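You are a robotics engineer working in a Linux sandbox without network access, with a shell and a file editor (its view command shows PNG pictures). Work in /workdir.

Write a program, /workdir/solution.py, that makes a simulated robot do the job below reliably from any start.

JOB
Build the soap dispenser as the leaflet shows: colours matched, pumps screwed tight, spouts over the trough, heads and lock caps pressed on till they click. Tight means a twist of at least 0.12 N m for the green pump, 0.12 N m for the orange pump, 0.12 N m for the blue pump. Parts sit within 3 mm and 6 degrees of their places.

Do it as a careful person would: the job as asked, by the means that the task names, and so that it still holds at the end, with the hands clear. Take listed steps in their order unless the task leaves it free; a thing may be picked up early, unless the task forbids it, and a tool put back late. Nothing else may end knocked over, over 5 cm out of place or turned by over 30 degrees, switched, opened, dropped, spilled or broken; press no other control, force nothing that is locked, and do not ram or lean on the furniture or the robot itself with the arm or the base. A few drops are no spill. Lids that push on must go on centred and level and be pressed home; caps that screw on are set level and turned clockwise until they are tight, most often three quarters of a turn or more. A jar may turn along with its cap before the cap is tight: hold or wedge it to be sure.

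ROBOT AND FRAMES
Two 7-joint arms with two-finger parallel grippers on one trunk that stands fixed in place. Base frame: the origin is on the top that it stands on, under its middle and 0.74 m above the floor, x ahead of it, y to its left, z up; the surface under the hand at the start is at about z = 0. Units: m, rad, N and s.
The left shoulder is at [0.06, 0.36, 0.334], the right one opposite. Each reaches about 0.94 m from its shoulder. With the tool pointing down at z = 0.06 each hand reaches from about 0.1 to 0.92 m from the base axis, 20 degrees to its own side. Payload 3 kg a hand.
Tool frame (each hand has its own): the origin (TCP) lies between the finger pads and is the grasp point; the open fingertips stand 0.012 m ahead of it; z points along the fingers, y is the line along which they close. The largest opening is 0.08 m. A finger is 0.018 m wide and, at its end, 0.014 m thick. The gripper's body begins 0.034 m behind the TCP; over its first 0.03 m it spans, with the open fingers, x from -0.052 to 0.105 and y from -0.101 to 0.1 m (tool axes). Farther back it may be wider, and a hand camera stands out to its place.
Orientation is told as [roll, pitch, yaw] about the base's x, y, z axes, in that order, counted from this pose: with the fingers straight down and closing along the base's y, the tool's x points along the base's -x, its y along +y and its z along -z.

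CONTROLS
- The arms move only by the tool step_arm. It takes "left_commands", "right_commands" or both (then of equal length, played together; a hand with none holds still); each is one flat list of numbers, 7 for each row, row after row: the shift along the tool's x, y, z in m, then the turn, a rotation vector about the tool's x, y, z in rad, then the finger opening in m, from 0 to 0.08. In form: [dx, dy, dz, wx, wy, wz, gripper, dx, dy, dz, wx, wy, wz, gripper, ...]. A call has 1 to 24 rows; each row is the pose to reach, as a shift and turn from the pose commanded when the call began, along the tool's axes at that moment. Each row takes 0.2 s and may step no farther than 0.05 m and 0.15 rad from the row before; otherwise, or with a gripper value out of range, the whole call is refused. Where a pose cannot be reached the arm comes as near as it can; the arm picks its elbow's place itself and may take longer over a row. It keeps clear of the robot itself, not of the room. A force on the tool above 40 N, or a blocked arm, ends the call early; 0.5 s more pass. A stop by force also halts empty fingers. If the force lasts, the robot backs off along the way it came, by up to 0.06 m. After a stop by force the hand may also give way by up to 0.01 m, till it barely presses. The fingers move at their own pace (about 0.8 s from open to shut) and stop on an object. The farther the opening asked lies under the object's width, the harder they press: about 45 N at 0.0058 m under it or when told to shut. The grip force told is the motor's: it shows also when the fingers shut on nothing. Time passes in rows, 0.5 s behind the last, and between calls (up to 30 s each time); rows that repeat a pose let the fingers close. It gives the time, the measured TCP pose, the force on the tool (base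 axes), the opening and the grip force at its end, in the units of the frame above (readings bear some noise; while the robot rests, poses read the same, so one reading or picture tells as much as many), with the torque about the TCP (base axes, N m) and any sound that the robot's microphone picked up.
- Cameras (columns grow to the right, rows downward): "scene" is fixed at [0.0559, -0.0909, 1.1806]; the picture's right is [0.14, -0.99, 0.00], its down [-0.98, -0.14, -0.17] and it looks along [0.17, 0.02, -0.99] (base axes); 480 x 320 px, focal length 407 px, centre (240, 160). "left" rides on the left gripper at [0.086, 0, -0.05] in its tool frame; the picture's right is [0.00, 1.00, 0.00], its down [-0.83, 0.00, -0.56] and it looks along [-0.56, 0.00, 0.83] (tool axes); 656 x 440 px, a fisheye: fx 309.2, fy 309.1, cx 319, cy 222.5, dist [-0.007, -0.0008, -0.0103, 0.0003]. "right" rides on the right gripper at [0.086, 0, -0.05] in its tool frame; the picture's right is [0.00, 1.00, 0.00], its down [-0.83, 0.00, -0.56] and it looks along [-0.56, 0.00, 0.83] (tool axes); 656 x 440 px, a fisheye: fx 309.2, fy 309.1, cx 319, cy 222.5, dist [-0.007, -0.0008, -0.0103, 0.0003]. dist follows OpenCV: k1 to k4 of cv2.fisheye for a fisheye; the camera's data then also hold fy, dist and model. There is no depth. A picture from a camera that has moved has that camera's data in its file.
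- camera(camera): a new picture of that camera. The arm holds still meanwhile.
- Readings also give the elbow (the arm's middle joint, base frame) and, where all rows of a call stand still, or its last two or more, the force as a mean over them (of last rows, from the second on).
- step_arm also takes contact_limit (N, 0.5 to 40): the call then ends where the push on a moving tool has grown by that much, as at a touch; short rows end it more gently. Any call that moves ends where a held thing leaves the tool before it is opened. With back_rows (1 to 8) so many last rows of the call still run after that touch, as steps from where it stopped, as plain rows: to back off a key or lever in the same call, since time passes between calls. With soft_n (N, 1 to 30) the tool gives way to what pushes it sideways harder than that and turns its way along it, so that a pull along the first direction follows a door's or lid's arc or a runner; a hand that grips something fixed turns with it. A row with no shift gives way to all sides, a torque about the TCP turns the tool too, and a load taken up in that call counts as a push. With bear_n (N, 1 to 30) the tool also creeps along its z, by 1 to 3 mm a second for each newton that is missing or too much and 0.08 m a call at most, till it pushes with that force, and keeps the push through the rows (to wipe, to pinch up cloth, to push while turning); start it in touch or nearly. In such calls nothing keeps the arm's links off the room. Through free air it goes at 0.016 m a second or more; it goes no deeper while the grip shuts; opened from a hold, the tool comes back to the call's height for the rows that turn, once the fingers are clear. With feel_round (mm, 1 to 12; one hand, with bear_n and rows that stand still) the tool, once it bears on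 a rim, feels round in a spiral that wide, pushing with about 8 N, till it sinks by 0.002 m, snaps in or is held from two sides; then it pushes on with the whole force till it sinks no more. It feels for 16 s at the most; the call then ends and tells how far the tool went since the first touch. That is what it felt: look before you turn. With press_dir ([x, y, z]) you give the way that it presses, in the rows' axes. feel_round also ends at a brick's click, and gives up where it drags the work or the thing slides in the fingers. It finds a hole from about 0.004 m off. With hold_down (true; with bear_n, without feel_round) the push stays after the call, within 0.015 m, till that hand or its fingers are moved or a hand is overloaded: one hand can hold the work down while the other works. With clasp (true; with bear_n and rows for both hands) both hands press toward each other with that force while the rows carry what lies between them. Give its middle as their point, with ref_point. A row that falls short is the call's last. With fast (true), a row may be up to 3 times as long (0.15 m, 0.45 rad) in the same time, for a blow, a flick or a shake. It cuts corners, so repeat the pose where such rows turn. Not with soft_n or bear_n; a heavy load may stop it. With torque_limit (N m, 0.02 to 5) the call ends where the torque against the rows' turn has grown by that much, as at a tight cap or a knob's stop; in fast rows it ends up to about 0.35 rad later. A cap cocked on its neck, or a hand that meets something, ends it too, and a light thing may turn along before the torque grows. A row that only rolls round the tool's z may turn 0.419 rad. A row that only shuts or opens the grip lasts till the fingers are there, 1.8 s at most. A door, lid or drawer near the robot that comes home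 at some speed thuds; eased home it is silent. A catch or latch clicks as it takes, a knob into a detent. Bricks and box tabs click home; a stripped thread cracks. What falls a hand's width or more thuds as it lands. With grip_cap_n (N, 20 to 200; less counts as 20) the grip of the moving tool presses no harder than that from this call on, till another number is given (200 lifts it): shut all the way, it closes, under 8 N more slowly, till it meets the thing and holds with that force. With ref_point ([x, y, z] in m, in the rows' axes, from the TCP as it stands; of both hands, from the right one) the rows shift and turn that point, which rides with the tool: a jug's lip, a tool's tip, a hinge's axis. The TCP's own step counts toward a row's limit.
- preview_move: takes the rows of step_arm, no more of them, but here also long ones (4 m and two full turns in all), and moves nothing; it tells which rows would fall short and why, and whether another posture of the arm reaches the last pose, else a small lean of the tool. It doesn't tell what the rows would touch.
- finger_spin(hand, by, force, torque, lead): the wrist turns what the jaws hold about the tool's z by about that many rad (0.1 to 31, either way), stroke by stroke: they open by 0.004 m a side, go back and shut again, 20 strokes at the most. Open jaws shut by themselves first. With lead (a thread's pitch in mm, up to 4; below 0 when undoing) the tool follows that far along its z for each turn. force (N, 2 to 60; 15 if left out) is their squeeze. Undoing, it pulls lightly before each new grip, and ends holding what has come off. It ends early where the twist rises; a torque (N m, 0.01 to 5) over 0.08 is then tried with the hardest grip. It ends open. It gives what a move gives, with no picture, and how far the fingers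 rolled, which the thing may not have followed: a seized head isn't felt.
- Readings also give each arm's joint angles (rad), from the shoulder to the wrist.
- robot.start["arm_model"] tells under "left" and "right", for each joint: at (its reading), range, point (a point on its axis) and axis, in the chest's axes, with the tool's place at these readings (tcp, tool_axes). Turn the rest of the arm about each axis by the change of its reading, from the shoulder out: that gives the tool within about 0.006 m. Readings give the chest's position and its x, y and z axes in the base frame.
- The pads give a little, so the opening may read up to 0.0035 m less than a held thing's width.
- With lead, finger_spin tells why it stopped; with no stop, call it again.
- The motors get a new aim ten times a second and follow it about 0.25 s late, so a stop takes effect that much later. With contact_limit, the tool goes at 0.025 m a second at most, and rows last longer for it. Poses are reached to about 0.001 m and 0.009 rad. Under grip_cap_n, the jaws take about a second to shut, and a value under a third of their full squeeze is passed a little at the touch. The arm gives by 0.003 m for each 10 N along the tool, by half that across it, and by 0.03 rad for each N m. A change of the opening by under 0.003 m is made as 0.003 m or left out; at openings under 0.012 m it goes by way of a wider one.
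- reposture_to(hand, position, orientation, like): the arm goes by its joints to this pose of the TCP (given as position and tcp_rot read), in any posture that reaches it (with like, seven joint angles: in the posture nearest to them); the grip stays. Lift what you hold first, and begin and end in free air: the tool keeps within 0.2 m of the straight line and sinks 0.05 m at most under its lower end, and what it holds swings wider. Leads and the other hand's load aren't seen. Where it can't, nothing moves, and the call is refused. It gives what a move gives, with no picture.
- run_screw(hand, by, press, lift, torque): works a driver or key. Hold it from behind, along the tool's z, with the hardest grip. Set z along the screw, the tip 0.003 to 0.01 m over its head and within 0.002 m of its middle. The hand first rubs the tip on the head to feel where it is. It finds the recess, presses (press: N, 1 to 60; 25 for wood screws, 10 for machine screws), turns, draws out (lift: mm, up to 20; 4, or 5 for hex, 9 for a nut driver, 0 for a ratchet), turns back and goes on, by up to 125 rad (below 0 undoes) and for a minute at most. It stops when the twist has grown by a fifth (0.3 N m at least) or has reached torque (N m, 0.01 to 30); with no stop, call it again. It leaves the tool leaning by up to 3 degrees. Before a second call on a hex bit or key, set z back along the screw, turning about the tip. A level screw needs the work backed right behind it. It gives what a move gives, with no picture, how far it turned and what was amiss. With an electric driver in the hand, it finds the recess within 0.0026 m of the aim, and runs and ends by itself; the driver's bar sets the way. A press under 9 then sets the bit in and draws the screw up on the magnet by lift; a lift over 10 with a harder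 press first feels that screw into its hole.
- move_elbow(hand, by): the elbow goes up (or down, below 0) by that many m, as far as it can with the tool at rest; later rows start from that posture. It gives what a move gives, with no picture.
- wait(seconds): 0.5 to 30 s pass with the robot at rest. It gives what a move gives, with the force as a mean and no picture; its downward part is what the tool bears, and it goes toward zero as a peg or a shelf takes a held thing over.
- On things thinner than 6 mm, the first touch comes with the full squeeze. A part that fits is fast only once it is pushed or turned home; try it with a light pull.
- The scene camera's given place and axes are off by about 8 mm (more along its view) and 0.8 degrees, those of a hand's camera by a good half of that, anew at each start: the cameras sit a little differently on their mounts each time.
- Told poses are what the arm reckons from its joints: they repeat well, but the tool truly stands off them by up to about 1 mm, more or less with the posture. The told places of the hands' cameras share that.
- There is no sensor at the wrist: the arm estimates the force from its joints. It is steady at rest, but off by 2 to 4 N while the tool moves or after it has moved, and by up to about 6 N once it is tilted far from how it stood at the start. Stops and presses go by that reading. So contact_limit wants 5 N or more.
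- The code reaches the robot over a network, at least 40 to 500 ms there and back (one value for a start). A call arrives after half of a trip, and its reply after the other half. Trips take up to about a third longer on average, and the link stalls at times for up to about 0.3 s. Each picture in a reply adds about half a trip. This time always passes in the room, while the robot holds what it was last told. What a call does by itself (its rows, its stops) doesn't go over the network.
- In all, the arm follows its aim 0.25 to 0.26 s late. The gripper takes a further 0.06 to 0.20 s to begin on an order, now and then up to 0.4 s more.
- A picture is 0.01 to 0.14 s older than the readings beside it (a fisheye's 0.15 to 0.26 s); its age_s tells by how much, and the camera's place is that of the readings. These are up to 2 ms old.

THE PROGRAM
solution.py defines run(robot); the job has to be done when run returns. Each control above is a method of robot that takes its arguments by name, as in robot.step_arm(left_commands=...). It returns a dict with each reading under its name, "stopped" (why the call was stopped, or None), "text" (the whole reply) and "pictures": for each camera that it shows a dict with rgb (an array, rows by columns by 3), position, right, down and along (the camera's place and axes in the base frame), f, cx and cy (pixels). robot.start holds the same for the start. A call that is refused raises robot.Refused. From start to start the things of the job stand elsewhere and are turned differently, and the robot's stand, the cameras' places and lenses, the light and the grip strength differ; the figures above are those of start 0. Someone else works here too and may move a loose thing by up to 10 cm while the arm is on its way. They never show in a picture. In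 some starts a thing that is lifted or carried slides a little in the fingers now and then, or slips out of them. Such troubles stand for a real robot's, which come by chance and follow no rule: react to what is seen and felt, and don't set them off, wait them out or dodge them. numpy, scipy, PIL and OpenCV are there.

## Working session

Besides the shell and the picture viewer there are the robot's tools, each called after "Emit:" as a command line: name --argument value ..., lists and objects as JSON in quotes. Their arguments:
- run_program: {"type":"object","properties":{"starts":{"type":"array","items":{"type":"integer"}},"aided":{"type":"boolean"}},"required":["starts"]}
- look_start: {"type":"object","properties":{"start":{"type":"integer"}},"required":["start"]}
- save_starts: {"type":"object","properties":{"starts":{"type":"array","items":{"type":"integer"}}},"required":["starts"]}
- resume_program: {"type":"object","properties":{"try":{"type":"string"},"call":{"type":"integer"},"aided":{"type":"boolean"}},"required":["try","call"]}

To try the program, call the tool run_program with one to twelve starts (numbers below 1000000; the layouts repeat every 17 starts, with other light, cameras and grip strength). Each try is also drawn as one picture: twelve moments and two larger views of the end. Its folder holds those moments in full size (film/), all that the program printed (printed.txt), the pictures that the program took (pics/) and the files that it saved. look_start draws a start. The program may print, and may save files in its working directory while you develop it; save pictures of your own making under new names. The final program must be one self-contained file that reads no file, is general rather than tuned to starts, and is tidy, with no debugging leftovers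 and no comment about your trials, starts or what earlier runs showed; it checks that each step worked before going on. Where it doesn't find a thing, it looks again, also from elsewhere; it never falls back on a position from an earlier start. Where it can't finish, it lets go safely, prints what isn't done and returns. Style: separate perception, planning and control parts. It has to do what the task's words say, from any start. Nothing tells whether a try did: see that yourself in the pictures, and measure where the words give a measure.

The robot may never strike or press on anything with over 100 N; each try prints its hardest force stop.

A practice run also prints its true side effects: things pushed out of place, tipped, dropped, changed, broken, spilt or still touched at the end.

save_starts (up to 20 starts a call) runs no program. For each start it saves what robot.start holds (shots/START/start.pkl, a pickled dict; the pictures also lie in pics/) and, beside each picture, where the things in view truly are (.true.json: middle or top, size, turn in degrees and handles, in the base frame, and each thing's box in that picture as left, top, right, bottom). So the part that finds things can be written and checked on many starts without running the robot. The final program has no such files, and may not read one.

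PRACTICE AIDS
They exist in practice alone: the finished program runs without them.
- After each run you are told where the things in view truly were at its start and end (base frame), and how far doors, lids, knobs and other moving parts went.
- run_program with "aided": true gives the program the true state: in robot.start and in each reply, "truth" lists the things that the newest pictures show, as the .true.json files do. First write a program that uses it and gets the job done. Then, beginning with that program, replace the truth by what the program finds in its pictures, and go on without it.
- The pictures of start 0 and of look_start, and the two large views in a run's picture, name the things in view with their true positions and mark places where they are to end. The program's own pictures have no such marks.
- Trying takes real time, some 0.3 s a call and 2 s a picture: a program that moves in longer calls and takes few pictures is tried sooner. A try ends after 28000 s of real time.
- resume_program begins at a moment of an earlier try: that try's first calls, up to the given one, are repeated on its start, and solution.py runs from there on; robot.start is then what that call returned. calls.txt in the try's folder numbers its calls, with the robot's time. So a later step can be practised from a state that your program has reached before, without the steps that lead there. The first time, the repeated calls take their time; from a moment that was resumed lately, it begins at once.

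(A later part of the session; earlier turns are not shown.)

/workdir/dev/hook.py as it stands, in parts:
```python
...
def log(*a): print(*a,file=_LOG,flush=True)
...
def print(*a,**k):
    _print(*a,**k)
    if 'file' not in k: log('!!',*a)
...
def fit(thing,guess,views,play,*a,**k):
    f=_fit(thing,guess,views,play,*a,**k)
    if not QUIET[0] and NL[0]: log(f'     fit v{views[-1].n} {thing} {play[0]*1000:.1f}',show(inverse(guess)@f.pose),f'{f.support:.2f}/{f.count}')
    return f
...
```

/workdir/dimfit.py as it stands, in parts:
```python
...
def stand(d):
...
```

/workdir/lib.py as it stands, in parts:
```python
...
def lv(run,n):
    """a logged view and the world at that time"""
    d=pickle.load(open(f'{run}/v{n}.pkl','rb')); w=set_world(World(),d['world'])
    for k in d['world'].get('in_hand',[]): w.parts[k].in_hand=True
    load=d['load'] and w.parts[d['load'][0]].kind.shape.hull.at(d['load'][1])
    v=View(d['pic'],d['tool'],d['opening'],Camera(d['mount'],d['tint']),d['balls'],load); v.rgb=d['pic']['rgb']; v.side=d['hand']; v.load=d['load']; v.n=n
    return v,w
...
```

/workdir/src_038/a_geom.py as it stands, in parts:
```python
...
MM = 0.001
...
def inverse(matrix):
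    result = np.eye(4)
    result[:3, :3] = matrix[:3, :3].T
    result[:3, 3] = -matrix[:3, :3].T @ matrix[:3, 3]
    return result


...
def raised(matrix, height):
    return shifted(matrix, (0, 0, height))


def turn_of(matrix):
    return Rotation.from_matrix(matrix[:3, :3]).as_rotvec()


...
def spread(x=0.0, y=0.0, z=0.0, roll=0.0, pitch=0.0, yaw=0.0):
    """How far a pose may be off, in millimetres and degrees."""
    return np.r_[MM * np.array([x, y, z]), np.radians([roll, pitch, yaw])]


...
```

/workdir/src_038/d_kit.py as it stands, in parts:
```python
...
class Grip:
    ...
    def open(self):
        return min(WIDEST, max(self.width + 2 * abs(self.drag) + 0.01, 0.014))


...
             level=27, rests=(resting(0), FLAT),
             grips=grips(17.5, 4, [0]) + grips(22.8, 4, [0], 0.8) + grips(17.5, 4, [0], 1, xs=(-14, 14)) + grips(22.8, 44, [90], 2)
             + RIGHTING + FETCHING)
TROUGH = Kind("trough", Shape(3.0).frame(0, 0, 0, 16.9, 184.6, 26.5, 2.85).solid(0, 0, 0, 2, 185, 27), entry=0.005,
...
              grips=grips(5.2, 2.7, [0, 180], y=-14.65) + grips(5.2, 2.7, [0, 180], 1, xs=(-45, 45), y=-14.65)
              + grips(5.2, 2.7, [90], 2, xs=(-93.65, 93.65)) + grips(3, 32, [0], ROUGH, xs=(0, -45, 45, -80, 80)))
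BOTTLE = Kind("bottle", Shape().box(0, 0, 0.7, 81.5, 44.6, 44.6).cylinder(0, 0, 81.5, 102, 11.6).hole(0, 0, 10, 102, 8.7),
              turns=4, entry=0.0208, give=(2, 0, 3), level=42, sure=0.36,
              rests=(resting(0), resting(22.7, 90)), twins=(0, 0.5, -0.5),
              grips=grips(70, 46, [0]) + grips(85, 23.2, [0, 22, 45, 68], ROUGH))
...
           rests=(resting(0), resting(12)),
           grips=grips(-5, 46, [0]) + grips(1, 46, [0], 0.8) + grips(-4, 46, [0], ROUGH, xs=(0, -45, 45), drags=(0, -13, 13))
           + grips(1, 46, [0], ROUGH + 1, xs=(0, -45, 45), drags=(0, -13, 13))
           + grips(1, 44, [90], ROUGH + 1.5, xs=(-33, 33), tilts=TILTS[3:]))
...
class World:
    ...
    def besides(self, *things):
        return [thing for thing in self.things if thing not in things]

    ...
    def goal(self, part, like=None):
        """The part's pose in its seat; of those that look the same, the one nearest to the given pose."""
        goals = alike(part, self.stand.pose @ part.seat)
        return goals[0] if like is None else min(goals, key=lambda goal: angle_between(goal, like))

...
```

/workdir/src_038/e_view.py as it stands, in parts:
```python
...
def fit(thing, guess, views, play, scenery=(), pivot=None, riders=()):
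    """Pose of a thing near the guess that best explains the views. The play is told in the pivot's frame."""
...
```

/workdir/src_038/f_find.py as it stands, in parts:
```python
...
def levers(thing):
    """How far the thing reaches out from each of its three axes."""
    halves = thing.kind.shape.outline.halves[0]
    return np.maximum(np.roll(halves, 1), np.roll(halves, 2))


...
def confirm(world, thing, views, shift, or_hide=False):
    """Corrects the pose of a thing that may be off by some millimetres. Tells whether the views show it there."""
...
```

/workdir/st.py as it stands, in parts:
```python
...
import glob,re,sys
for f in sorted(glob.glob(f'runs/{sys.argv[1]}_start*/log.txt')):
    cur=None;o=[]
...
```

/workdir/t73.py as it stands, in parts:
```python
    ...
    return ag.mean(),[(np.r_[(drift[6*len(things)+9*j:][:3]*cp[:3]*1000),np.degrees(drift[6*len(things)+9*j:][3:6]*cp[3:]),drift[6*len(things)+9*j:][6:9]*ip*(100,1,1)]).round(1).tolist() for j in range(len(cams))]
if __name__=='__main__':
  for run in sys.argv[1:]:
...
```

```bash
cd /workdir && cat src/d_kit.py
```

```text
# ======================================================================================
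# The kit: shapes, grips and seats
# ======================================================================================

FINGER_AHEAD = 0.012
FINGER_HALF_WIDTH = 0.009
WIDEST = 0.08
TILTS = np.radians([0, 12, -12, 24, -24, 36, -36, 47, -47])
ROUGH = 4.0

GRIPPER_BODY = Boxes.spanning(MM * np.array([
    ((-22, 22), (-103, 102), (-110, -34)), ((-32, 32), (-45, 45), (-126, -90)), ((-52, -20), (-17, 17), (-80, -45)),
    ((20, 85), (-8, 8), (-95, -62)), ((-22, 22), (-90, -40), (-145, -100))]))
CAMERA_BODY = Boxes.spanning(MM * np.array([((-26, 8.6), (-17, 17), (-25.5, -2))])).at(pose((0.086, 0, -0.05), (0, -0.594, 0)))
PALM = Boxes.joined([GRIPPER_BODY, CAMERA_BODY])


def fingers(opening):
    """Boxes round the two fingers in the tool's frame, from the tips to the knuckles."""
    steps = ((9, 0, 14.5, -7, 12), (10, 0, 20, -16, -7), (11, 0, 27, -34, -16))
    return Boxes.spanning([((-half * MM, half * MM), (side * (opening / 2 + inner * MM), side * (opening / 2 + outer * MM)),
                            (back * MM, front * MM)) for side in (-1, 1) for half, inner, outer, back, front in steps])


@dataclass(eq=False)
class Grip:
    """A way to hold a part."""
    tool: np.ndarray    # the tool's pose in the part's frame
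    width: float        # between the pads
    cost: float
    drag: float = 0.0   # the hand comes down that far to one side, and the closing fingers draw the part over
    slew: float = 0.0   # it comes down that much askew, and they turn the part square

    @property
    def landing(self):
        """The tool's pose in the part's frame before the fingers close."""
        aside = self.tool @ planar(y=self.drag)
        return planar(*aside[:3, 3], self.slew) @ shifted(aside, -aside[:3, 3])

    @property
    def rough(self):
        """Good enough to bring the part out into the open, but not to fit it."""
        return self.cost >= ROUGH

    @property
    def open(self):
        return min(WIDEST, max(self.width + 2 * abs(self.drag) + 0.01, 0.014))


def grips(tips, width, yaws, cost=0.0, xs=(0,), y=0.0, drags=(0,), tilts=TILTS):
    """Grips from above at each tilt, with the lowest corner of the fingers at the height tips. In mm and degrees."""
    def height(tilt):
        return tips * MM + FINGER_AHEAD * math.cos(tilt) + FINGER_HALF_WIDTH * abs(math.sin(tilt))

    return [Grip(planar(x * MM, y * MM, height(tilt), math.radians(yaw)) @ TOOL_DOWN @ pose(turn=(0, tilt, 0)),
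                 width * MM, cost + 1.5 * abs(tilt), drag * MM) for x in xs for drag in drags for yaw in yaws for tilt in tilts]


def edge_grips(cost, tilts, x=0.0, z=16.3, rolls=(0,)):
    """Grips on a plate that may lie flat, reaching just past its middle: across its length, or rolled, across its height."""
    for tilt, roll in itertools.product(np.radians(tilts), np.radians(rolls)):
        tool = pose((x * MM, 0, z * MM), (0, roll, 0)) @ planar(yaw=math.pi / 2) @ TOOL_DOWN @ pose(turn=(0, tilt, 0))
        reach = FINGER_AHEAD * abs(tool[1, 2]) + FINGER_HALF_WIDTH * abs(tool[1, 0])
        yield Grip(shifted(tool, (0, np.sign(tool[1, 2]) * (MM - reach), 0)), (32 if roll else 44) * MM, cost)


@dataclass(eq=False)
class Kind:
    """What is known of a kind of thing beforehand."""
    name: str
    shape: Shape
    turns: int = 2           # it looks the same after this share of a full turn
    grips: tuple = ()
    entry: float = 0.0       # how far it goes down into or over its seat
    snag: float = 0.012      # the least height over its seat at which it can snag
    proud: float = 0.0       # how far it stands over its seat before it is pressed or screwed home
    fall: float = 0.0        # how far over its seat it may be let go
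    give: tuple = (0, 0, 3)  # how it may move between the fingers, as for spread
    lift: float = 0.004      # how far it has to rise to come free of where it is kept
    level: float = 0.0       # height in mm at which its outline from above is sought
    sure: float = 0.45       # support from which its fit is believed
    matte: bool = True       # its upward faces are brighter than its walls
    tint: str = "grey"       # of a thing without a colour of its own
    rests: tuple = (np.eye(4),)   # ways in which it may rest, over a point of the table
    twins: tuple = (0.0,)    # turns after which its outline from above may be mistaken for itself

    @property
    def fine_grips(self):
        return [grip for grip in self.grips if not grip.rough]

    @property
    def symmetries(self):
        return [planar(yaw=2 * math.pi * step / self.turns) for step in range(self.turns)]


BAYS = dict(zip(COLOURS, (-66, 0, 66)))
POSTS = (-113, 113)
DECK, FLOOR, POCKET_Y, SLOT_Y, RECESS_Y = 8.5, 10.2, 26.8, -9.5, -36.6
SHOULDER, BAR_THICKNESS = 82.3, 6.0
ROUND = 24
CLUTTER = 0.11      # height of the things that anybody may have moved


def resting(height, roll=0):
    return pose((0, 0, height * MM), (math.radians(roll), 0, 0))


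def stand_shape():
    shape = Shape(4.0).box(0, 0, 0, DECK, 253, 121.2).frame(0, RECESS_Y, DECK, 13.9, 193.2, 34.6, 2.2)
    for x in BAYS.values():
        shape.frame(x, POCKET_Y, DECK, 29.6, 47.6, 47.6, 3.1).frame(x, SLOT_Y, DECK, 19.5, 45.5, 5, 3.3)
    for x in POSTS:
        shape.cylinder(x, POCKET_Y, DECK, 106.6, 3.6, foot=False, plain=True)
    return shape


def bar_shape():
    shape = Shape(3.0).box(0, 0, 0, 6.7, 248.4, 46.3)
    for x, radius in [(x, 12.9) for x in BAYS.values()] + [(x, 4.4) for x in POSTS]:
        shape.hole(x, 0, -50, 6.7, radius)
    return shape


STAND = Kind("stand", stand_shape(), turns=1, level=6, twins=(0, math.pi))
FLAT = resting(2, 90)
RIGHTING = [*edge_grips(2.2, [57], z=24.5), *edge_grips(2.2, [-39], z=28.5)]     # they can stand a flat plate up
FETCHING = [grip for x, z, rolls in ((0, 16, [0]), (0, 7, [0]), (0, 26, [0]), (0, 16.3, [90]), (13, 16.3, [90]), (-13, 16.3, [90]))
            for tilts, cost in (([90, -90], ROUGH), ([70, -70, 110, -110], ROUGH + 0.5)) for grip in edge_grips(cost, tilts, x, z, rolls)]
PLATE = Kind("name plate", Shape(1.5).box(0, 0, 0.3, 32.3, 43.4, 4), entry=0.0107, fall=0.004, give=(3, 0, 3), lift=0.008,
             level=27, rests=(resting(0), FLAT),
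             grips=grips(17.5, 4, [0]) + grips(22.8, 4, [0], 0.8) + grips(17.5, 4, [0], 1, xs=(-14, 14)) + grips(22.8, 44, [90], 2)
             + RIGHTING + FETCHING)
TROUGH = Kind("trough", Shape(3.0).frame(0, 0, 0, 16.9, 184.6, 26.5, 2.85).solid(0, 0, 0, 2, 185, 27), entry=0.005,
              give=(3, 0, 4, 0, 1, 0.3), level=9,
              grips=grips(5.2, 2.7, [0, 180], y=-14.65) + grips(5.2, 2.7, [0, 180], 1, xs=(-45, 45), y=-14.65)
              + grips(5.2, 2.7, [90], 2, xs=(-93.65, 93.65)) + grips(3, 32, [0], ROUGH, xs=(0, -45, 45, -80, 80)))
BOTTLE = Kind("bottle", Shape().box(0, 0, 0.7, 81.5, 44.6, 44.6).cylinder(0, 0, 81.5, 102, 11.6).hole(0, 0, 10, 102, 8.7),
              turns=4, entry=0.0208, give=(2, 0, 3), level=42, sure=0.36,
              rests=(resting(0), resting(22.7, 90)), twins=(0, 0.5, -0.5),
              grips=grips(70, 46, [0]) + grips(85, 23.2, [0, 22, 45, 68], ROUGH))
BAR = Kind("lock bar", bar_shape(), entry=0.0202, snag=0.006, fall=0.0065, give=(3, 0, 4, 0, 1.5, 0.3), level=3,
           rests=(resting(0), resting(12)),
           grips=grips(-5, 46, [0]) + grips(1, 46, [0], 0.8) + grips(-4, 46, [0], ROUGH, xs=(0, -45, 45), drags=(0, -13, 13))
           + grips(1, 46, [0], ROUGH + 1, xs=(0, -45, 45), drags=(0, -13, 13))
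           + grips(1, 44, [90], ROUGH + 1.5, xs=(-33, 33), tilts=TILTS[3:]))
CAP = Kind("lock cap", Shape(1.2).cylinder(0, 0, 0, 15.4, 9.45).cylinder(0, 0, 15.4, 19.1, 6.6, foot=False, plain=True),
           turns=ROUND, entry=0.0105, proud=0.002, level=18, sure=0.6, matte=False,
           grips=grips(3, 19, [0]) + grips(8, 19, [0], ROUGH) + grips(6, 19, [0], ROUGH + 0.5, drags=(-25, 25)))
PUMP = Kind("pump", Shape(1.5).cylinder(0, 0, 0, 19, 16).cylinder(0, 0, 19, 25, 7.3)
            .cylinder(0, 0, 25, 36.5, 3.5, plain=True).cylinder(0, 0, -66, 0, 2.6, plain=True),
            turns=ROUND, entry=0.08, proud=0.0065, lift=0.068, level=9, rests=(resting(90),), grips=grips(3, 32, [0]))
NODDING = resting(5, 20)
HEAD = Kind("pump head", Shape(1.5).cylinder(0, 0, 0, 14, 10.3).cylinder(0, 0, 14, 19.5, 11.5)
            .box(0, -30.5, 13.2, 19.3, 6.6, 41), turns=1, entry=0.0115, proud=0.005, give=(0, 0, 0, 0, 0, 6), lift=0.01, level=15,
            rests=(resting(0), resting(8), NODDING),
            grips=grips(3, 23, [90, -90]) + grips(9, 23, [90, -90], 0.6) + grips(6, 23, [65, 115, -65, -115], 1.2)
            + grips(9, 62.5, [0, 180], ROUGH, y=-19.75) + grips(9, 6.6, [90, -90], ROUGH + 0.5, y=-30)
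            + grips(6, 23, [90, -90], ROUGH + 0.5, drags=(-23, 23)))

HOLDER_SLOTS = [planar(x, 0, 0.006) for x in (-0.07, 0, 0.07)]
HOLDER = Kind("plate holder", Shape(3.0).box(0, 0, 0, 13, 201, 40), level=9, tint="wood")
RACK = Kind("pump rack", Shape(3.0).box(0, 0, 82, 90, 210, 52).box(0, 0, 0, 7, 210, 72)
            .solid(-101, 0, 7, 82, 8, 52).solid(101, 0, 7, 82, 8, 52), level=45, tint="wood")
CRADLE = Kind("bar rest", Shape().solid(0, 0, 0, 6, 200, 30).solid(-93, 0, 0, 12, 14, 72).solid(93, 0, 0, 12, 14, 72))
BOARD = Kind("head board", Shape(3.0).box(0, 0, 0, 8, 200, 40).solid(-70, 0, 8, 16, 6, 6).solid(0, 0, 8, 16, 6, 6)
             .solid(70, 0, 8, 16, 6, 6), level=6, tint="wood")
LEAFLET = Kind("leaflet", Shape(8.0).box(0, 153, -1, 0, 420, 306).solid(0, 158, -100, -8, 410, 286), turns=1, matte=False,
               rests=(resting(0, 62),))


@dataclass(eq=False)
class Thing:
    """One thing on the table, what it rests on, and for a part of the kit its seat in the stand's frame."""
    kind: Kind
    colour: str = ""
    seat: np.ndarray = None
    pose: np.ndarray = None
    on: "Thing" = None
    in_hand: bool = False
    askew: bool = False                         # it has fallen, and may lie any way
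    fast: bool = False                          # pressed home or screwed tight
    turned: float = 0.0                         # how far it has been screwed on
    failed: set = field(default_factory=set)    # the hands and grips with which it could not be taken

    def __str__(self):
        return f"{self.colour} {self.kind.name}".strip()

    @property
    def seated(self):
        return self.on is not None and self.on.kind is STAND

    @property
    def tint(self):
        return self.colour or self.kind.tint

    @property
    def loose(self):
        return self.pose is not None and not self.seated and not self.in_hand

    @property
    def done(self):
        return self.seated and (self.fast or not self.kind.proud)

    @property
    def hull(self):
        return self.kind.shape.hull.at(self.pose)


def alike(part, place):
    return [place @ turn for turn in part.kind.symmetries]


def kit():
    """The parts in the leaflet's order."""
    def part(kind, x, y, z, colour=""):
        return Thing(kind, colour, planar(x * MM, y * MM, z * MM))

    def one_in_each_bay(kind, y, z):
        return [part(kind, x, y, z, colour) for colour, x in BAYS.items()]

    bar_top = FLOOR + SHOULDER + BAR_THICKNESS
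    return (one_in_each_bay(PLATE, SLOT_Y, FLOOR) + [part(TROUGH, 0, RECESS_Y, FLOOR)]
            + one_in_each_bay(BOTTLE, POCKET_Y, FLOOR) + [part(BAR, 0, POCKET_Y, FLOOR + SHOULDER)]
            + [part(CAP, x, POCKET_Y, bar_top + 0.3) for x in POSTS]
            + one_in_each_bay(PUMP, POCKET_Y, bar_top + 1.8) + one_in_each_bay(HEAD, POCKET_Y, bar_top + 28.5))


class World:
    """Everything that is known about the table, the things on it and the two arms."""

    def __init__(self):
        self.parts = kit()
        self.fixtures = [Thing(kind) for kind in (STAND, LEAFLET, RACK, HOLDER, BOARD, CRADLE)]
        self.stand, self.leaflet, self.rack, self.holder, self.board, self.cradle = self.fixtures
        self.table = None
        self.room = None
        self.postures = {}

    @property
    def things(self):
        return [thing for thing in self.fixtures + self.parts if thing.pose is not None and not thing.in_hand]

    def besides(self, *things):
        return [thing for thing in self.things if thing not in things]

    @property
    def seated(self):
        return [part for part in self.parts if part.seated]

    def of_kind(self, kind):
        return [thing for thing in self.fixtures + self.parts if thing.kind is kind]

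    def part(self, kind, colour=""):
        return next(part for part in self.of_kind(kind) if part.colour == colour)

    def goal(self, part, like=None):
        """The part's pose in its seat; of those that look the same, the one nearest to the given pose."""
        goals = alike(part, self.stand.pose @ part.seat)
        return goals[0] if like is None else min(goals, key=lambda goal: angle_between(goal, like))

    def move(self, thing, place):
        """Moves a thing, and with it whatever rests on it."""
        for rider in self.parts:
            if rider.on is thing and thing.pose is not None:
                rider.pose = place @ inverse(thing.pose) @ rider.pose
        thing.pose = place
```

```bash
cd /workdir && cat src/e_view.py
```

```text
# ======================================================================================
# Perception: pictures and the fit of shapes to their edges
# ======================================================================================

# Logarithms of red and of blue over green, counted from those of the table top.
TINTS = {"table": (0, 0), "green": (-0.22, -0.35), "orange": (0.52, -0.66), "blue": (-0.34, 0.4),
         "wood": (0.26, -0.16), "grey": (0.11, 0.09)}
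CLASSES = [*TINTS, "glare", "known"]


def likeness(tints, name):
    """From 0 to 1: how much nearer the tints lie to the named one than to any other."""
    away = {key: np.hypot(tints[..., 0] - red, tints[..., 1] - blue) for key, (red, blue) in TINTS.items()}
    own = away.pop(name)
    other = np.min(list(away.values()), 0)
    return np.clip(0.5 + (other - own) / (other + own), 0, 1)


class Raster:
    """Real values at each pixel of a picture, kept in 16 bits."""

    def __init__(self, values):
        self.step = np.float32((np.abs(values).max() + 1e-6) / 32000)
        self.counts = (values / self.step).astype(np.int16)

    @property
    def values(self):
        return self.step * self.counts

    def at(self, pixels):
        flat, channels = pixels.reshape(-1, 2).astype(np.float32), self.counts.shape[2:]
        rows = np.resize(flat, (len(flat) // 1024 + 1, 1024, 2))
        counts = cv2.remap(self.counts, rows, None, cv2.INTER_LINEAR).reshape((-1,) + channels)
        return self.step * counts[:len(flat)].reshape(pixels.shape[:-1] + channels)


@dataclass(eq=False)
class Camera:
    """What is learnt about a hand camera: its pose in the tool's frame and the tint in which it shows the table."""
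    mount: np.ndarray
    table_tint: np.ndarray


class View:
    """One picture of a hand camera, with the state of the robot and the boxes round its load at that moment."""

    def __init__(self, picture, tool, opening, camera, balls, load=None):
        self.size = np.array(picture["rgb"].shape[1::-1])
        self.focal = np.array([picture["f"], picture.get("fy", picture["f"])])
        self.centre = np.array([picture["cx"], picture["cy"]])
        self.distortion = picture["dist"]
        self.tool, self.camera, self.balls = tool, camera, balls
        self.hand = Boxes.joined([fingers(max(opening, 0.0085)).grown(1.5 * MM), PALM[:1]])     # leaves a slit to see a thin load
        self.loaded_hand = Boxes.joined([fingers(opening).grown(1.5 * MM), PALM[:1]] + ([load.grown(MM)] if load else []))
        rgb = picture["rgb"].astype(np.float32) + 4
        self.image = Raster(cv2.GaussianBlur(16 * np.sqrt(rgb), (0, 0), 0.6))
        logs = np.log(cv2.GaussianBlur(rgb, (0, 0), 0.8))
        self.raw_tint = Raster(logs[..., ::2] - logs[..., 1:2])
        usual = cv2.medianBlur(cv2.cvtColor(picture["rgb"], cv2.COLOR_RGB2GRAY), 71)
        usual = np.log(np.maximum(usual, np.percentile(usual, 75), dtype=np.float32) + 4)
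        self.glare = Raster(np.clip((logs[..., 1] - usual - 0.15) / 0.15, 0, 1))

    @property
    def pose(self):
        return self.tool @ self.camera.mount

    def likeness(self, pixels, name):
        """From 0 to 1: how well the pixels agree with a colour. Glare washes out any colour."""
        return np.maximum(likeness(self.raw_tint.at(pixels) - self.camera.table_tint, name), 0.6 * self.glare.at(pixels))

    def pixels(self, rays):
        """Where directions in the camera's frame lie in the fisheye picture."""
        radius = np.hypot(rays[..., 0], rays[..., 1]) + 1e-12
        angle = np.arctan2(radius, rays[..., 2])
        bent = angle * np.polyval([*self.distortion[::-1], 1], np.minimum(angle, 1.3) ** 2)
        return rays[..., :2] * (bent / radius)[..., None] * self.focal + self.centre

    def project(self, points):
        return self.pixels(apply(inverse(self.pose), points))

    def within(self, pixels, border=4):
        return ((np.linalg.norm(pixels - self.centre, axis=-1) < 1.03 * self.focal[0] - border)
                & np.all((pixels > border) & (pixels < self.size - 1 - border), -1))

    def hidden(self, points, scenery=(), of_load=False):
        """Which points lie behind the robot or behind one of the things."""
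        eye = self.pose[:3, 3]
        rays, depth = unit(points - eye), np.linalg.norm(points - eye, axis=1)
        near, far, _ = (self.hand if of_load else self.loaded_hand).at(self.tool).depths(eye, rays)
        hidden = np.any((near < far) & (near > 0) & (near < depth), 0)
        centres, radii = self.balls[:, :3] - eye, self.balls[:, 3]
        along = rays @ centres.T
        hidden |= np.any((along > radii) & (along < depth[:, None]) & (np.sum(centres ** 2, 1) - along ** 2 < radii ** 2), 1)
        for thing in scenery:
            near, far, _ = thing.kind.shape.outline.at(thing.pose).depths(eye, rays)
            crossing = np.flatnonzero((near[0] < np.minimum(far[0], depth)) & ~hidden)
            if len(crossing):
                local = inverse(thing.pose)
                first = thing.kind.shape.cast(apply(local, eye), rays[crossing] @ local[:3, :3].T)[0]
                hidden[crossing] = first < depth[crossing] - 1.5 * MM
        return hidden

    def clear(self):
        """Mask of the pixels that show the room and not the robot or the rim of the lens."""
        pixels = 4.0 * np.stack(np.meshgrid(*map(np.arange, self.size // 4)), -1) + 1.5
        bent = (pixels - self.centre) / self.focal
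        angle = np.linalg.norm(bent, axis=-1, keepdims=True)
        rays = np.concatenate([unit(bent) * np.sin(angle), np.cos(angle)], -1)
        clear = self.within(pixels) & ~self.hidden(apply(self.pose, 3 * rays.reshape(-1, 3))).reshape(pixels.shape[:2])
        return Raster(cv2.resize(ndimage.binary_erosion(clear).astype(np.float32), tuple(self.size)))

    def classes(self):
        """Each clear pixel's share in each of the tints, from 0 to 255."""
        tints = self.raw_tint.values - self.camera.table_tint.astype(np.float32)
        shares = {name: likeness(tints, name) for name in TINTS}
        shares["glare"] = shares["table"] * self.glare.values
        shares["table"] -= shares["glare"]
        shares["known"] = np.zeros_like(shares["table"])
        shares = np.stack([shares[name] for name in CLASSES], -1)
        return (255 * self.clear.values[..., None] * shares / shares.sum(-1, keepdims=True)).astype(np.uint8)


class EdgeScan:
    """The picture's contrast across each visible edge point of a thing, over a range of pixels to both sides."""

    STEP = 0.5
    FAINT = 1.5

    def __init__(self, thing, place, view, scenery, reach):
        self.view = view
        shape, pixel = thing.kind.shape, 1 / view.focal[0]
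        to_camera = inverse(view.pose) @ place
        eye = inverse(to_camera)[:3, 3]
        points, tangents = shape.edges(eye)
        depth, rays = np.linalg.norm(points - eye, axis=1), unit(points - eye)
        across = np.cross(rays, tangents)
        shown = (np.linalg.norm(across, axis=1) > 0.25) & view.within(view.pixels(apply(to_camera, points)))
        across = unit(across)
        depths, upward, coloured = np.swapaxes([shape.cast(eye, rays + side * pixel * across) for side in (1, -1)], 0, 1)
        outline = np.isinf(depths).any(0)
        beyond = np.minimum(depths, 9) - depth
        slant = 2 * MM + 0.012 * np.sqrt(depth)
        shown &= (beyond.min(0) > -slant) & (np.abs(beyond).min(0) < slant)
        shown &= (upward[0] != upward[1]) | (coloured[0] != coloured[1]) | (np.abs(beyond[0] - beyond[1]) > slant)
        for side in (-1, 1):
            beside = points[shown] + side * 2 * pixel * (across * depth[:, None])[shown]
            shown[shown] = ~view.hidden(apply(place, beside), scenery, thing.in_hand)
        brighter = np.where(upward[0] != upward[1], upward[0] - upward[1], np.sign(beyond[1] - beyond[0]) * upward[0])
        brighter = (brighter * thing.kind.matte * ~outline * coloured.all(0))[shown, None]

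        self.points = apply(place, points[shown])
        self.pull = (across / (depth * pixel)[:, None])[shown] @ place[:3, :3].T
        steps = np.arange(-math.ceil(reach) - 3, math.ceil(reach) + 3.1, self.STEP)
        self.offsets = steps[4:-4]
        rays, across = (vectors[shown] @ to_camera[:3, :3].T for vectors in (rays, across))
        lines = rays[:, None] + pixel * steps[:, None] * across[:, None]
        along = pixel * np.cross(across, rays)[:, None]
        profile = np.mean([view.image.at(view.pixels(lines + shift * along)) for shift in (-1.5, 0, 1.5)], 0)
        slope = profile[:, 5:-3] - profile[:, 3:-5]
        self.contrast = np.where(brighter != 0, np.maximum(0, slope.sum(2) * brighter / math.sqrt(3)),
                                 np.linalg.norm(slope, axis=2))
        self.trust = np.ones_like(self.contrast)
        if thing.colour:
            alike = view.likeness(view.pixels(lines), thing.colour)
            for seen, wanted in zip((alike[:, 8:], alike[:, :-8]), coloured[:, shown, None]):
                self.trust *= np.where(wanted, 0.05 + 0.95 * seen, 1 - 0.8 * seen)

    def jacobian(self, pivot):
        """Pixels that each edge point moves across its edge for a small shift and turn in the pivot's frame."""
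        points, pull = apply(inverse(pivot), self.points), self.pull @ pivot[:3, :3]
        return np.c_[pull, np.cross(points, pull)]

    def score(self, moves, blur):
        """Contrast under the edges for each column of moves."""
        soft = self.trust * np.sqrt(np.maximum(self.contrast - self.FAINT, 0))
        soft = ndimage.gaussian_filter1d(soft, blur / self.STEP, axis=1)
        index = np.clip(np.round((moves - self.offsets[0]) / self.STEP).astype(int), 0, len(self.offsets) - 1)
        return np.take_along_axis(soft, index, 1).sum(0)

    def peaks(self, expected, window):
        """Offset of the likeliest edge near the expected one at each point, and its weight."""
        before, here, after = self.contrast[:, :-2], self.contrast[:, 1:-1], self.contrast[:, 2:]
        nearness = np.exp(-0.5 * ((self.offsets[1:-1] - expected[:, None]) / window) ** 2)
        merit = (here >= after) & (here > before) & (here > self.FAINT)
        merit = merit * np.minimum(here, 15 + 0.2 * here) * nearness * self.trust[:, 1:-1]
        best, each = merit.argmax(1), np.arange(len(merit))
        a, b, c = before[each, best], here[each, best], after[each, best]
        offset = self.offsets[1 + best] + 0.5 * self.STEP * (a - c) / np.minimum(a - 2 * b + c, -1e-6)
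        return offset, np.minimum(b / 8, 1) * self.trust[each, 1 + best] * (merit[each, best] > 0)


@dataclass
class Fit:
    pose: np.ndarray
    support: float   # share of the visible edge points that lie on an edge of the pictures
    count: int       # number of visible edge points

    @property
    def weight(self):
        """The support, less where it rests on few points."""
        return self.support * self.count / (self.count + 70)


def settle(scans, jacobian, move, drift, window):
    """Robust least squares for the move (in units of its spread) that lays the edges on those of the pictures."""
    cuts = np.cumsum([len(scan.points) for scan in scans])[:-1]
    found = [scan.peaks(expected, window) for scan, expected in zip(scans, np.split(jacobian @ move, cuts))]
    offsets, strength = (np.concatenate(column) for column in zip(*found))
    for _ in range(6):
        weights = strength / (1 + ((offsets - jacobian @ move) / (0.15 + 0.25 * window)) ** 2)
        weighted = jacobian.T * weights
        move = np.linalg.solve(weighted @ jacobian + np.eye(len(move)), weighted @ offsets - drift)
    return move, (strength > 0.15) & (np.abs(offsets - jacobian @ move) < 0.9)


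def search(scans, jacobians, reach):
    """The move (in units of its spread) with the most contrast under the edges: at random, then axis by axis."""
    def best_of(moves, blur):
        scores = sum(scan.score(jacobian @ moves, max(0.7, blur)) for scan, jacobian in zip(scans, jacobians))
        return moves[:, np.argmax(scores - 0.15 * np.sum(moves ** 2, 0))]

    trials = np.c_[np.zeros(6), np.random.default_rng(0).normal(size=(6, 1200))]
    move = best_of(trials, reach / 15)
    move = best_of(move[:, None] + 0.3 * trials, reach / 40)
    for axis in (0, 1, 2, 3, 4, 5) * 2:
        moves = np.tile(move[:, None], 122)
        moves[axis, 1:] = np.linspace(-3, 3, 121)
        move = best_of(moves, 0.7)
    return move


def support_of(agreed, pulls):
    """The share of edge points that agree, where those that fix the thing lengthwise count as much as those across."""
    weights = unit(pulls)[:, :2] ** 2
    shares = (agreed @ weights + 3 * agreed.mean()) / (weights.sum(0) + 3)
    return float(np.sqrt(shares.prod()))


def scan_group(thing, place, riders, views, scenery, reach):
    """Edge scans of a thing at the place and of the things that ride on it."""
    group = [replace(thing, pose=place)] + [replace(rider, pose=place @ inverse(thing.pose) @ rider.pose) for rider in riders]
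    return [EdgeScan(member, member.pose, view, [other for other in [*scenery, *group] if other is not member], reach)
            for member in group for view in views]


def fit(thing, guess, views, play, scenery=(), pivot=None, riders=()):
    """Pose of a thing near the guess that best explains the views. The play is told in the pivot's frame."""
    pivot = guess if pivot is None else pivot
    drift, place = np.zeros(6), guess
    for stage, window in enumerate((2.0, 1.6, 1.1)):
        scans = scan_group(thing, place, riders, views, scenery, 4)
        jacobians = [scan.jacobian(pivot) * play for scan in scans]
        jacobian, move = np.vstack(jacobians), np.zeros(6)
        if len(jacobian) < 12:
            return Fit(guess, 0.0, 0)
        reach = min(60, 2.8 * np.linalg.norm(jacobian, axis=1).max())
        if stage == 0 and reach > 4:
            scans = scan_group(thing, place, riders, views, scenery, reach)
            move = search(scans, jacobians, reach)
        move, agreed = settle(scans, jacobian, move, drift, window)
        drift += move
        place = pivot @ pose(*np.split(drift * play, 2)) @ inverse(pivot) @ guess
    return Fit(place, support_of(agreed, np.vstack([scan.pull for scan in scans]) @ pivot[:3, :3]), len(agreed))


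class Adjustment:
    """The poses of resting things and the mounts of the cameras that show them, as one set of unknowns."""

    def __init__(self, things, views, scenery):
        self.things, self.scenery = [replace(thing) for thing in things], scenery
        self.sightings = [(index, view) for index, thing in enumerate(things) for view in views
                          if view.within(view.project(thing.pose[:3, 3])) and distance(view.pose, thing.pose) < 0.6]
        self.cameras = list(dict.fromkeys(view.camera for view in views))
        self.places, self.mounts = [thing.pose for thing in things], [camera.mount for camera in self.cameras]
        self.play = np.array([spread(6, 6, 0.5, 0.1, 0.1, 2)] * len(things) + [spread(5, 5, 10, 0.7, 0.7, 0.7)] * len(self.cameras))
        self.drift = np.zeros(self.play.size)

    def scan(self, reach):
        """The edge scans of all sightings, and how they change with the unknowns."""
        scans, rows = [], []
        for index, view in self.sightings:
            thing = self.things[index]
            scan = EdgeScan(thing, thing.pose, view, [other for other in self.things + self.scenery if other is not thing], reach)
            row = np.zeros((len(scan.points), *self.play.shape))
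            row[:, index] = scan.jacobian(self.places[index])
            row[:, len(self.things) + self.cameras.index(view.camera)] = -scan.jacobian(view.pose)
            scans.append(scan)
            rows.append((row * self.play).reshape(-1, self.play.size))
        return scans, np.vstack(rows)

    def shift(self, move):
        self.drift += move
        steps = [pose(*np.split(step, 2)) for step in self.drift.reshape(-1, 6) * self.play]
        for thing, place, step in zip(self.things, self.places, steps):
            thing.pose = place @ step
        for camera, mount, step in zip(self.cameras, self.mounts, steps[len(self.things):]):
            camera.mount = mount @ step

    def rough_in(self):
        """A first step from far off, toward the fits of the things in each view alone."""
        scans, jacobian = self.scan(1)
        seen, move = [], 0 * self.drift
        for scan, (index, view) in zip(scans, self.sightings):
            place = self.places[index]
            step = inverse(place) @ fit(self.things[index], place, [view], spread(6, 6, 7, 0.7, 0.7, 1.5), self.scenery).pose
            seen.extend(scan.jacobian(place) @ np.r_[step[:3, 3], turn_of(step)])
        for _ in range(8):
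            weighted = jacobian.T / (1 + (seen - jacobian @ move) ** 2)
            move = np.linalg.solve(weighted @ jacobian + np.eye(len(move)), weighted @ seen)
        self.shift(move)

    def refine(self):
        """Lays the edges on those of the pictures, and gives the share that agree. The cameras keep their new mounts."""
        for window in (4.0, 3.0, 2.2, 1.6, 1.1, 1.1):
            move, agreed = settle(*self.scan(2 * window + 1), 0 * self.drift, self.drift, window)
            self.shift(move)
        return agreed.mean()


def calibrate(thing, place, views, scenery):
    """The true mount of the views' camera if they show the thing near the place, and the support for that."""
    camera, adjustment = views[0].camera, Adjustment([replace(thing, pose=place)], views, scenery)
    adjustment.rough_in()
    support, mount = adjustment.refine(), camera.mount
    camera.mount = adjustment.mounts[0]
    return support, mount
```

```bash
cd /workdir && cat > t90.py <<'EOF'
# seat checks on logged views
from lib import *
import re
KN={'name plate':PLATE,'trough':TROUGH,'lock bar':BAR,'bottle':BOTTLE}
def cases(pat):
    for r in sorted(glob.glob(f'runs/{pat}')):
        L=open(r+'/log.txt').read().split('\n'); last=0
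        for i,l in enumerate(L):
            m=re.match(r'\s+(fit|hand) v(\d+)',l)
            if m and m[1]=='hand': last=int(m[2])
            m=re.match(r'\s+inseat v(\d+) (.*?) (True|False) (.*)',l)
            if m and any(k in m[2] for k in KN):
                n=int(m[1]); V=[lv(r,k) for k in range(last+1,n+1)]; w=V[-1][1]; V=[v for v,_ in V]
                p=min([p for p in w.parts if str(p)==m[2]],key=lambda p:0)
                yield r[-2:],n,w,p,V,m[3],m[4]
def sh(T): return '['+' '.join(f'{x:.1f}' for x in T[:3,3]*1000)+'|'+' '.join(f'{x:.1f}' for x in np.degrees(turn_of(T)))+']'
if __name__=='__main__':
  for r,n,w,p,V,ok,rest in cases(sys.argv[1]):
    if p.kind.name not in sys.argv[2].split(','): continue
    s0=w.stand.pose; w2=p.on; p.on=None; p0=p.pose
    c=confirm(w,w.stand,V,1.5); p.on=w.stand; p.pose=w.goal(p,p0)
    out=[]
    for z in (0,2.5,5,8):
        f=fit(p,raised(p.pose,z*MM),V,spread(0.7,0.7,0.5,np.degrees((0.5+z/2)*MM/levers(p))[0],np.degrees((0.5+z/2)*MM/levers(p))[1],0.3),w.besides(p)); out.append(f)
    b=max(out,key=lambda f:f.support)
    print(r,n,len(V),str(p)[:9],ok[0],'stand',c,sh(inverse(s0)@w.stand.pose).split('|')[0],' '.join(f'{f.support:.2f}' for f in out),sh(inverse(p.pose)@b.pose),rest[rest.index(' T'):] if ' T' in rest else '',flush=True)
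EOF
(timeout 550 python t90.py '038_*' 'name plate' > /tmp/a.txt 2>&1 & timeout 550 python t90.py '038_*' 'trough,lock bar' > /tmp/b.txt 2>&1; wait); cat /tmp/a.txt /tmp/b.txt
```

```text
63 46 3 green nam T stand True [0.9 -0.3 0.0 0.70 0.64 0.56 0.56 [-0.2 -0.8 0.4|-1.3 0.0 -0.1]  T[-0.6, -0.1, -0.2] yaw-0.7 tilt0/0
63 53 3 orange na T stand True [-0.2 -0.6 0.0 0.63 0.69 0.67 0.52 [-0.3 -0.0 2.6|-1.1 2.5 0.1]  T[0.9, -0.1, -0.2] yaw0.3 tilt0/0
63 60 3 blue name F stand True [0.2 -0.3 0.0 0.67 0.64 0.67 0.62 [0.7 -0.1 -1.0|0.1 -0.3 0.0]  T[0.3, -0.9, -0.2] yaw0.4 tilt0/0
64 46 3 green nam T stand True [0.6 0.3 0.0 0.73 0.68 0.69 0.61 [0.4 -0.2 -0.3|-1.1 0.3 0.3]  T[0.0, 0.4, -0.2] yaw-0.1 tilt0/0
64 53 3 orange na F stand True [0.8 0.3 0.0 0.78 0.57 0.55 0.56 [0.7 -0.2 -0.3|0.7 0.1 0.1]  T[0.1, -0.7, -0.2] yaw0.8 tilt1/0
64 78 3 blue name T stand True [-0.4 0.2 0.0 0.80 0.75 0.59 0.54 [-0.6 -0.4 -0.5|0.1 -0.1 0.1]  T[0.1, -0.1, -0.2] yaw0.6 tilt1/0
65 46 3 green nam T stand True [-0.2 -0.1 0.0 0.78 0.81 0.62 0.49 [0.6 0.6 0.5|6.0 0.4 0.1]  T[0.9, -1.8, -0.2] yaw-0.0 tilt6/0
65 53 3 orange na F stand True [-0.4 -0.7 0.0 0.55 0.49 0.48 0.43 [0.5 0.1 0.2|-0.5 0.4 -0.0]  T[-0.1, -0.4, -0.2] yaw0.1 tilt0/0
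65 78 3 blue name T stand True [1.7 0.5 0.0 0.68 0.66 0.55 0.48 [-0.1 0.1 -0.4|-0.5 -0.1 -0.0]  T[-1.3, -0.8, -0.2] yaw0.0 tilt0/0
66 62 3 green nam T stand True [-0.1 -0.0 0.0 0.69 0.64 0.57 0.58 [-0.8 0.4 0.3|1.1 -0.3 0.2]  T[0.2, 1.0, -0.2] yaw0.1 tilt1/0
66 69 3 orange na T stand True [-0.4 0.7 0.0 0.65 0.56 0.39 0.40 [1.2 0.2 -0.2|0.8 0.8 0.1]  T[-0.7, -1.4, -0.2] yaw0.2 tilt1/0
66 76 3 blue name T stand True [1.3 -0.2 0.0 0.77 0.74 0.67 0.60 [0.8 -0.5 0.4|-0.0 0.3 0.2]  T[-0.7, 0.1, -0.2] yaw0.2 tilt0/0
67 48 3 green nam T stand True [-0.1 -1.0 0.0 0.81 0.68 0.62 0.58 [-0.5 0.4 -0.5|-0.3 -0.4 0.0]  T[-1.0, -1.0, -0.2] yaw-0.6 tilt0/0
67 55 3 orange na T stand True [1.2 0.0 0.0 0.78 0.69 0.65 0.58 [0.5 0.1 -0.5|0.4 -0.1 -0.0]  T[-0.7, 0.2, -0.2] yaw-0.4 tilt0/0
67 62 3 blue name T stand True [1.6 0.6 0.0 0.83 0.69 0.63 0.58 [0.4 0.1 -0.4|-0.4 0.1 0.1]  T[-0.2, 0.8, -0.2] yaw-0.6 tilt0/0
68 46 3 green nam T stand True [0.7 -0.2 0.0 0.80 0.81 0.63 0.52 [0.2 -0.8 1.0|-7.5 0.8 -0.3]  T[-0.5, 1.4, -0.2] yaw-0.3 tilt7/0
68 53 3 orange na T stand True [0.5 -0.2 0.0 0.79 0.65 0.61 0.54 [-0.1 0.1 -0.1|1.0 -0.3 -0.1]  T[-1.7, -0.3, -0.2] yaw-0.3 tilt0/0
68 60 3 blue name T stand True [1.0 -0.1 0.0 0.76 0.58 0.54 0.42 [-0.2 -0.6 0.1|-0.2 0.1 0.1]  T[-1.6, 0.0, -0.2] yaw-0.3 tilt1/0
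69 52 2 green nam T stand True [-0.0 0.3 0.0 0.74 0.56 0.37 0.57 [0.1 -0.5 -0.1|2.0 -0.3 0.0]  T[-2.0, -0.2, -0.2] yaw-0.2 tilt4/0
69 59 3 orange na F stand True [0.6 -0.1 0.0 0.36 0.43 0.39 0.43 [-0.5 -0.1 8.2|-1.2 2.6 -0.0]  T[-0.8, -15.2, -8.2] yaw3.1 tilt112/0
70 46 3 green nam T stand True [0.9 -0.0 0.0 0.84 0.74 0.61 0.54 [0.5 -0.1 0.0|0.7 -0.2 -0.1]  T[0.0, -0.5, -0.2] yaw-0.2 tilt0/0
70 53 3 orange na T stand True [0.8 -0.1 0.0 0.77 0.78 0.52 0.51 [0.2 -0.3 0.4|-0.3 0.2 -0.1]  T[-0.2, -0.3, -0.2] yaw-0.2 tilt0/0
70 60 3 blue name T stand True [0.5 -0.7 0.0 0.89 0.86 0.83 0.58 [-0.1 -0.0 0.2|0.2 -0.2 -0.0]  T[0.9, -1.0, -0.2] yaw-0.1 tilt0/0
71 53 3 green nam T stand True [1.5 -3.3 0.0 0.59 0.55 0.46 0.36 [-0.3 0.2 -0.8|-0.8 -0.4 0.1]  T[0.6, -1.3, -0.2] yaw0.5 tilt0/0
71 60 3 orange na F stand True [0.4 3.0 0.0 0.54 0.55 0.41 0.38 [-0.5 -0.6 1.6|2.9 -1.4 0.0]  T[-1.5, -3.3, -0.2] yaw0.5 tilt4/0
71 139 3 blue name T stand True [0.7 -3.3 0.0 0.63 0.66 0.51 0.41 [0.5 1.3 1.7|-1.2 1.5 0.0]  T[1.6, -1.8, -0.2] yaw0.5 tilt1/0
72 41 3 green nam T stand True [-0.1 0.5 0.0 0.73 0.53 0.47 0.54 [-0.5 -0.2 -1.0|0.5 -0.2 -0.2]  T[-0.4, -1.0, -0.2] yaw0.2 tilt0/0
72 48 3 orange na F stand True [-0.4 0.1 0.0 0.60 0.52 0.55 0.49 [0.2 0.3 -0.5|0.8 0.3 -0.1]  T[0.6, -0.4, -0.2] yaw0.2 tilt0/0
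72 73 3 orange na T stand True [1.4 -1.0 0.0 0.78 0.70 0.49 0.45 [1.1 -0.5 0.0|-0.0 0.0 0.1]  T[-0.5, 1.0, -0.2] yaw0.2 tilt0/0
72 80 3 blue name T stand True [-0.6 -0.4 0.0 0.64 0.54 0.51 0.51 [1.1 -0.0 -0.3|-0.7 0.5 -0.2]  T[0.6, -0.2, -0.2] yaw0.2 tilt0/0
73 41 3 green nam T stand True [-1.2 -0.0 0.0 0.73 0.71 0.54 0.44 [-0.7 0.6 -0.0|-3.2 -0.6 0.0]  T[-1.9, 1.0, -0.2] yaw-0.1 tilt5/0
73 48 3 orange na T stand True [-0.6 0.0 0.0 0.74 0.72 0.53 0.48 [0.2 -0.4 0.2|-0.6 -0.1 0.1]  T[0.1, -0.0, -0.2] yaw0.9 tilt0/0
73 55 3 blue name T stand True [0.9 -1.2 0.0 0.77 0.77 0.75 0.46 [-0.0 0.2 1.0|-1.1 0.1 0.1]  T[0.9, -1.6, -0.2] yaw-0.0 tilt1/0
74 41 3 green nam F stand True [0.3 0.5 0.0 0.80 0.61 0.54 0.50 [0.8 0.1 -1.1|-0.2 0.7 -0.1]  T[1.2, 0.1, -0.2] yaw0.1 tilt0/0
74 71 3 orange na T stand True [0.0 0.1 0.0 0.63 0.58 0.58 0.44 [0.3 -0.2 -0.2|-1.2 0.5 0.1]  T[0.7, 0.1, -0.2] yaw0.1 tilt0/0
74 78 3 blue name T stand True [1.2 0.1 0.0 0.74 0.65 0.51 0.46 [0.0 -0.1 -0.5|0.5 -0.2 0.1]  T[-0.4, 0.3, -0.2] yaw0.1 tilt0/0
63 85 3 trough T stand True [0.4 0.1 0.0 0.81 0.78 0.73 0.45 [0.9 0.5 -0.1|0.9 0.2 0.2]  T[1.9, 1.1, 0.3] yaw0.8 tilt0/0
63 142 3 lock bar T stand True [-1.0 -0.0 0.0 0.96 0.95 0.93 0.46 [0.4 -0.5 -0.4|0.1 0.0 -0.1]  T[-0.3, -0.5, -0.5] yaw0.2 tilt0/0
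64 112 3 trough T stand True [-0.4 -0.7 0.0 0.83 0.70 0.67 0.50 [0.1 0.9 -0.5|-0.7 0.1 -0.1]  T[0.1, -0.3, 0.3] yaw-0.1 tilt0/0
64 140 3 lock bar T stand True [0.2 -0.9 0.0 0.93 0.94 0.65 0.47 [-0.5 -0.4 -1.2|-0.3 -0.0 0.1]  T[-1.0, 0.7, -0.5] yaw-0.4 tilt0/0
65 85 3 trough T stand True [0.7 0.2 0.0 0.75 0.73 0.66 0.43 [0.4 -0.1 0.6|0.6 0.1 0.0]  T[1.8, 0.1, 0.3] yaw-0.3 tilt0/0
66 83 3 trough F stand True [-0.3 1.3 0.0 0.55 0.63 0.58 0.43 [0.4 -2.0 1.5|-0.8 -0.6 -0.4]  T[-0.4, -1.2, 0.3] yaw0.2 tilt0/0
66 108 3 trough F stand True [-0.8 -0.2 0.0 0.55 0.56 0.58 0.35 [1.7 -1.4 3.2|-0.4 -2.2 -0.5]  T[-0.4, -1.4, 2.3] yaw-0.3 tilt1/0
66 178 3 trough T stand True [0.1 1.5 0.0 0.63 0.61 0.57 0.38 [0.6 -0.7 -0.0|0.5 -0.1 0.0]  T[0.2, -0.6, 0.3] yaw0.3 tilt0/0
66 206 3 lock bar T stand True [-1.9 2.3 0.0 0.73 0.55 0.43 0.47 [0.4 -2.6 -0.6|0.3 0.0 -0.2]  T[-0.4, -0.8, -0.5] yaw0.5 tilt0/0
67 69 3 trough F stand True [1.0 0.0 0.0 0.95 0.93 0.73 0.65 [-3.0 0.6 1.2|-0.9 0.4 0.1]  T[-1.1, 0.5, 2.3] yaw-0.2 tilt1/0
67 94 3 trough T stand True [1.6 0.8 0.0 0.67 0.59 0.61 0.46 [1.1 -0.9 0.6|0.4 0.0 0.2]  T[2.0, 0.8, 0.3] yaw0.5 tilt0/0
67 123 3 lock bar T stand True [0.2 1.7 0.0 0.71 0.69 0.66 0.46 [0.1 0.4 0.1|-0.2 -0.2 -0.0]  T[0.6, -1.7, -0.5] yaw0.4 tilt0/0
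68 67 3 trough F stand True [-0.4 4.1 0.0 0.84 0.86 0.77 0.53 [-0.6 -0.5 0.0|-0.0 0.3 -0.2]  T[-1.1, 3.5, 0.3] yaw-0.3 tilt0/0
68 108 3 lock bar T stand True [-1.5 1.2 0.0 0.89 0.90 0.71 0.51 [0.9 -0.1 -0.4|0.0 0.3 0.1]  T[-0.2, 1.3, -0.5] yaw-0.0 tilt0/0
70 67 3 trough T stand True [0.7 -0.3 0.0 0.79 0.73 0.74 0.70 [-0.0 -0.3 0.3|-2.1 0.2 0.1]  T[0.0, -0.0, 0.3] yaw-0.1 tilt0/0
70 90 3 lock bar T stand True [-0.5 -0.1 0.0 0.85 0.86 0.56 0.59 [-0.1 -0.0 -0.3|-0.3 -0.1 0.3]  T[0.0, -0.0, -0.5] yaw0.8 tilt0/0
71 146 3 trough F stand True [-0.8 3.6 0.0 0.53 0.53 0.64 0.51 [-1.7 0.6 3.0|4.6 0.7 0.0]  T[0.2, 1.7, 0.3] yaw0.9 tilt0/0
71 170 3 trough F stand True [-2.3 1.6 0.0 0.71 0.52 0.45 0.45 [0.0 -1.3 -3.5|-0.4 0.0 -0.0]  T[-1.7, 1.7, 0.3] yaw-0.4 tilt0/0
71 211 3 lock bar T stand False [0.0 0.0 0.0 0.47 0.47 0.49 0.28 [-0.8 -0.1 2.5|1.5 0.8 -0.0]  T[-0.3, -1.9, -0.5] yaw0.8 tilt0/0
72 91 3 trough T stand True [0.2 1.0 0.0 0.77 0.74 0.44 0.40 [0.7 -0.5 -1.2|-1.5 -0.2 0.4]  T[1.4, 0.0, 0.3] yaw0.3 tilt0/0
72 119 3 lock bar T stand True [1.2 -0.6 0.0 0.61 0.59 0.56 0.44 [-0.5 0.2 0.3|-0.7 0.2 -0.1]  T[-0.8, 1.1, -0.5] yaw0.0 tilt0/0
73 62 3 trough F stand True [0.1 -0.3 0.0 0.74 0.74 0.74 0.76 [-1.4 0.8 2.8|2.4 0.5 0.1]  T[-0.7, 0.1, 0.3] yaw0.8 tilt0/0
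73 148 3 lock bar T stand True [-0.6 -0.2 0.0 0.65 0.61 0.64 0.50 [-0.9 -0.3 0.6|-0.9 -0.1 0.2]  T[-0.6, -0.9, -0.5] yaw0.1 tilt0/0
74 85 3 trough T stand True [-0.7 -1.4 0.0 0.86 0.65 0.71 0.78 [0.8 1.1 -0.1|0.2 0.2 -0.1]  T[0.1, -1.0, 0.3] yaw0.1 tilt0/0
74 108 3 lock bar T stand True [-0.2 -0.8 0.0 0.91 0.92 0.60 0.52 [0.2 0.6 -0.9|0.0 0.1 0.2]  T[0.4, 1.2, -0.5] yaw0.2 tilt0/0
```

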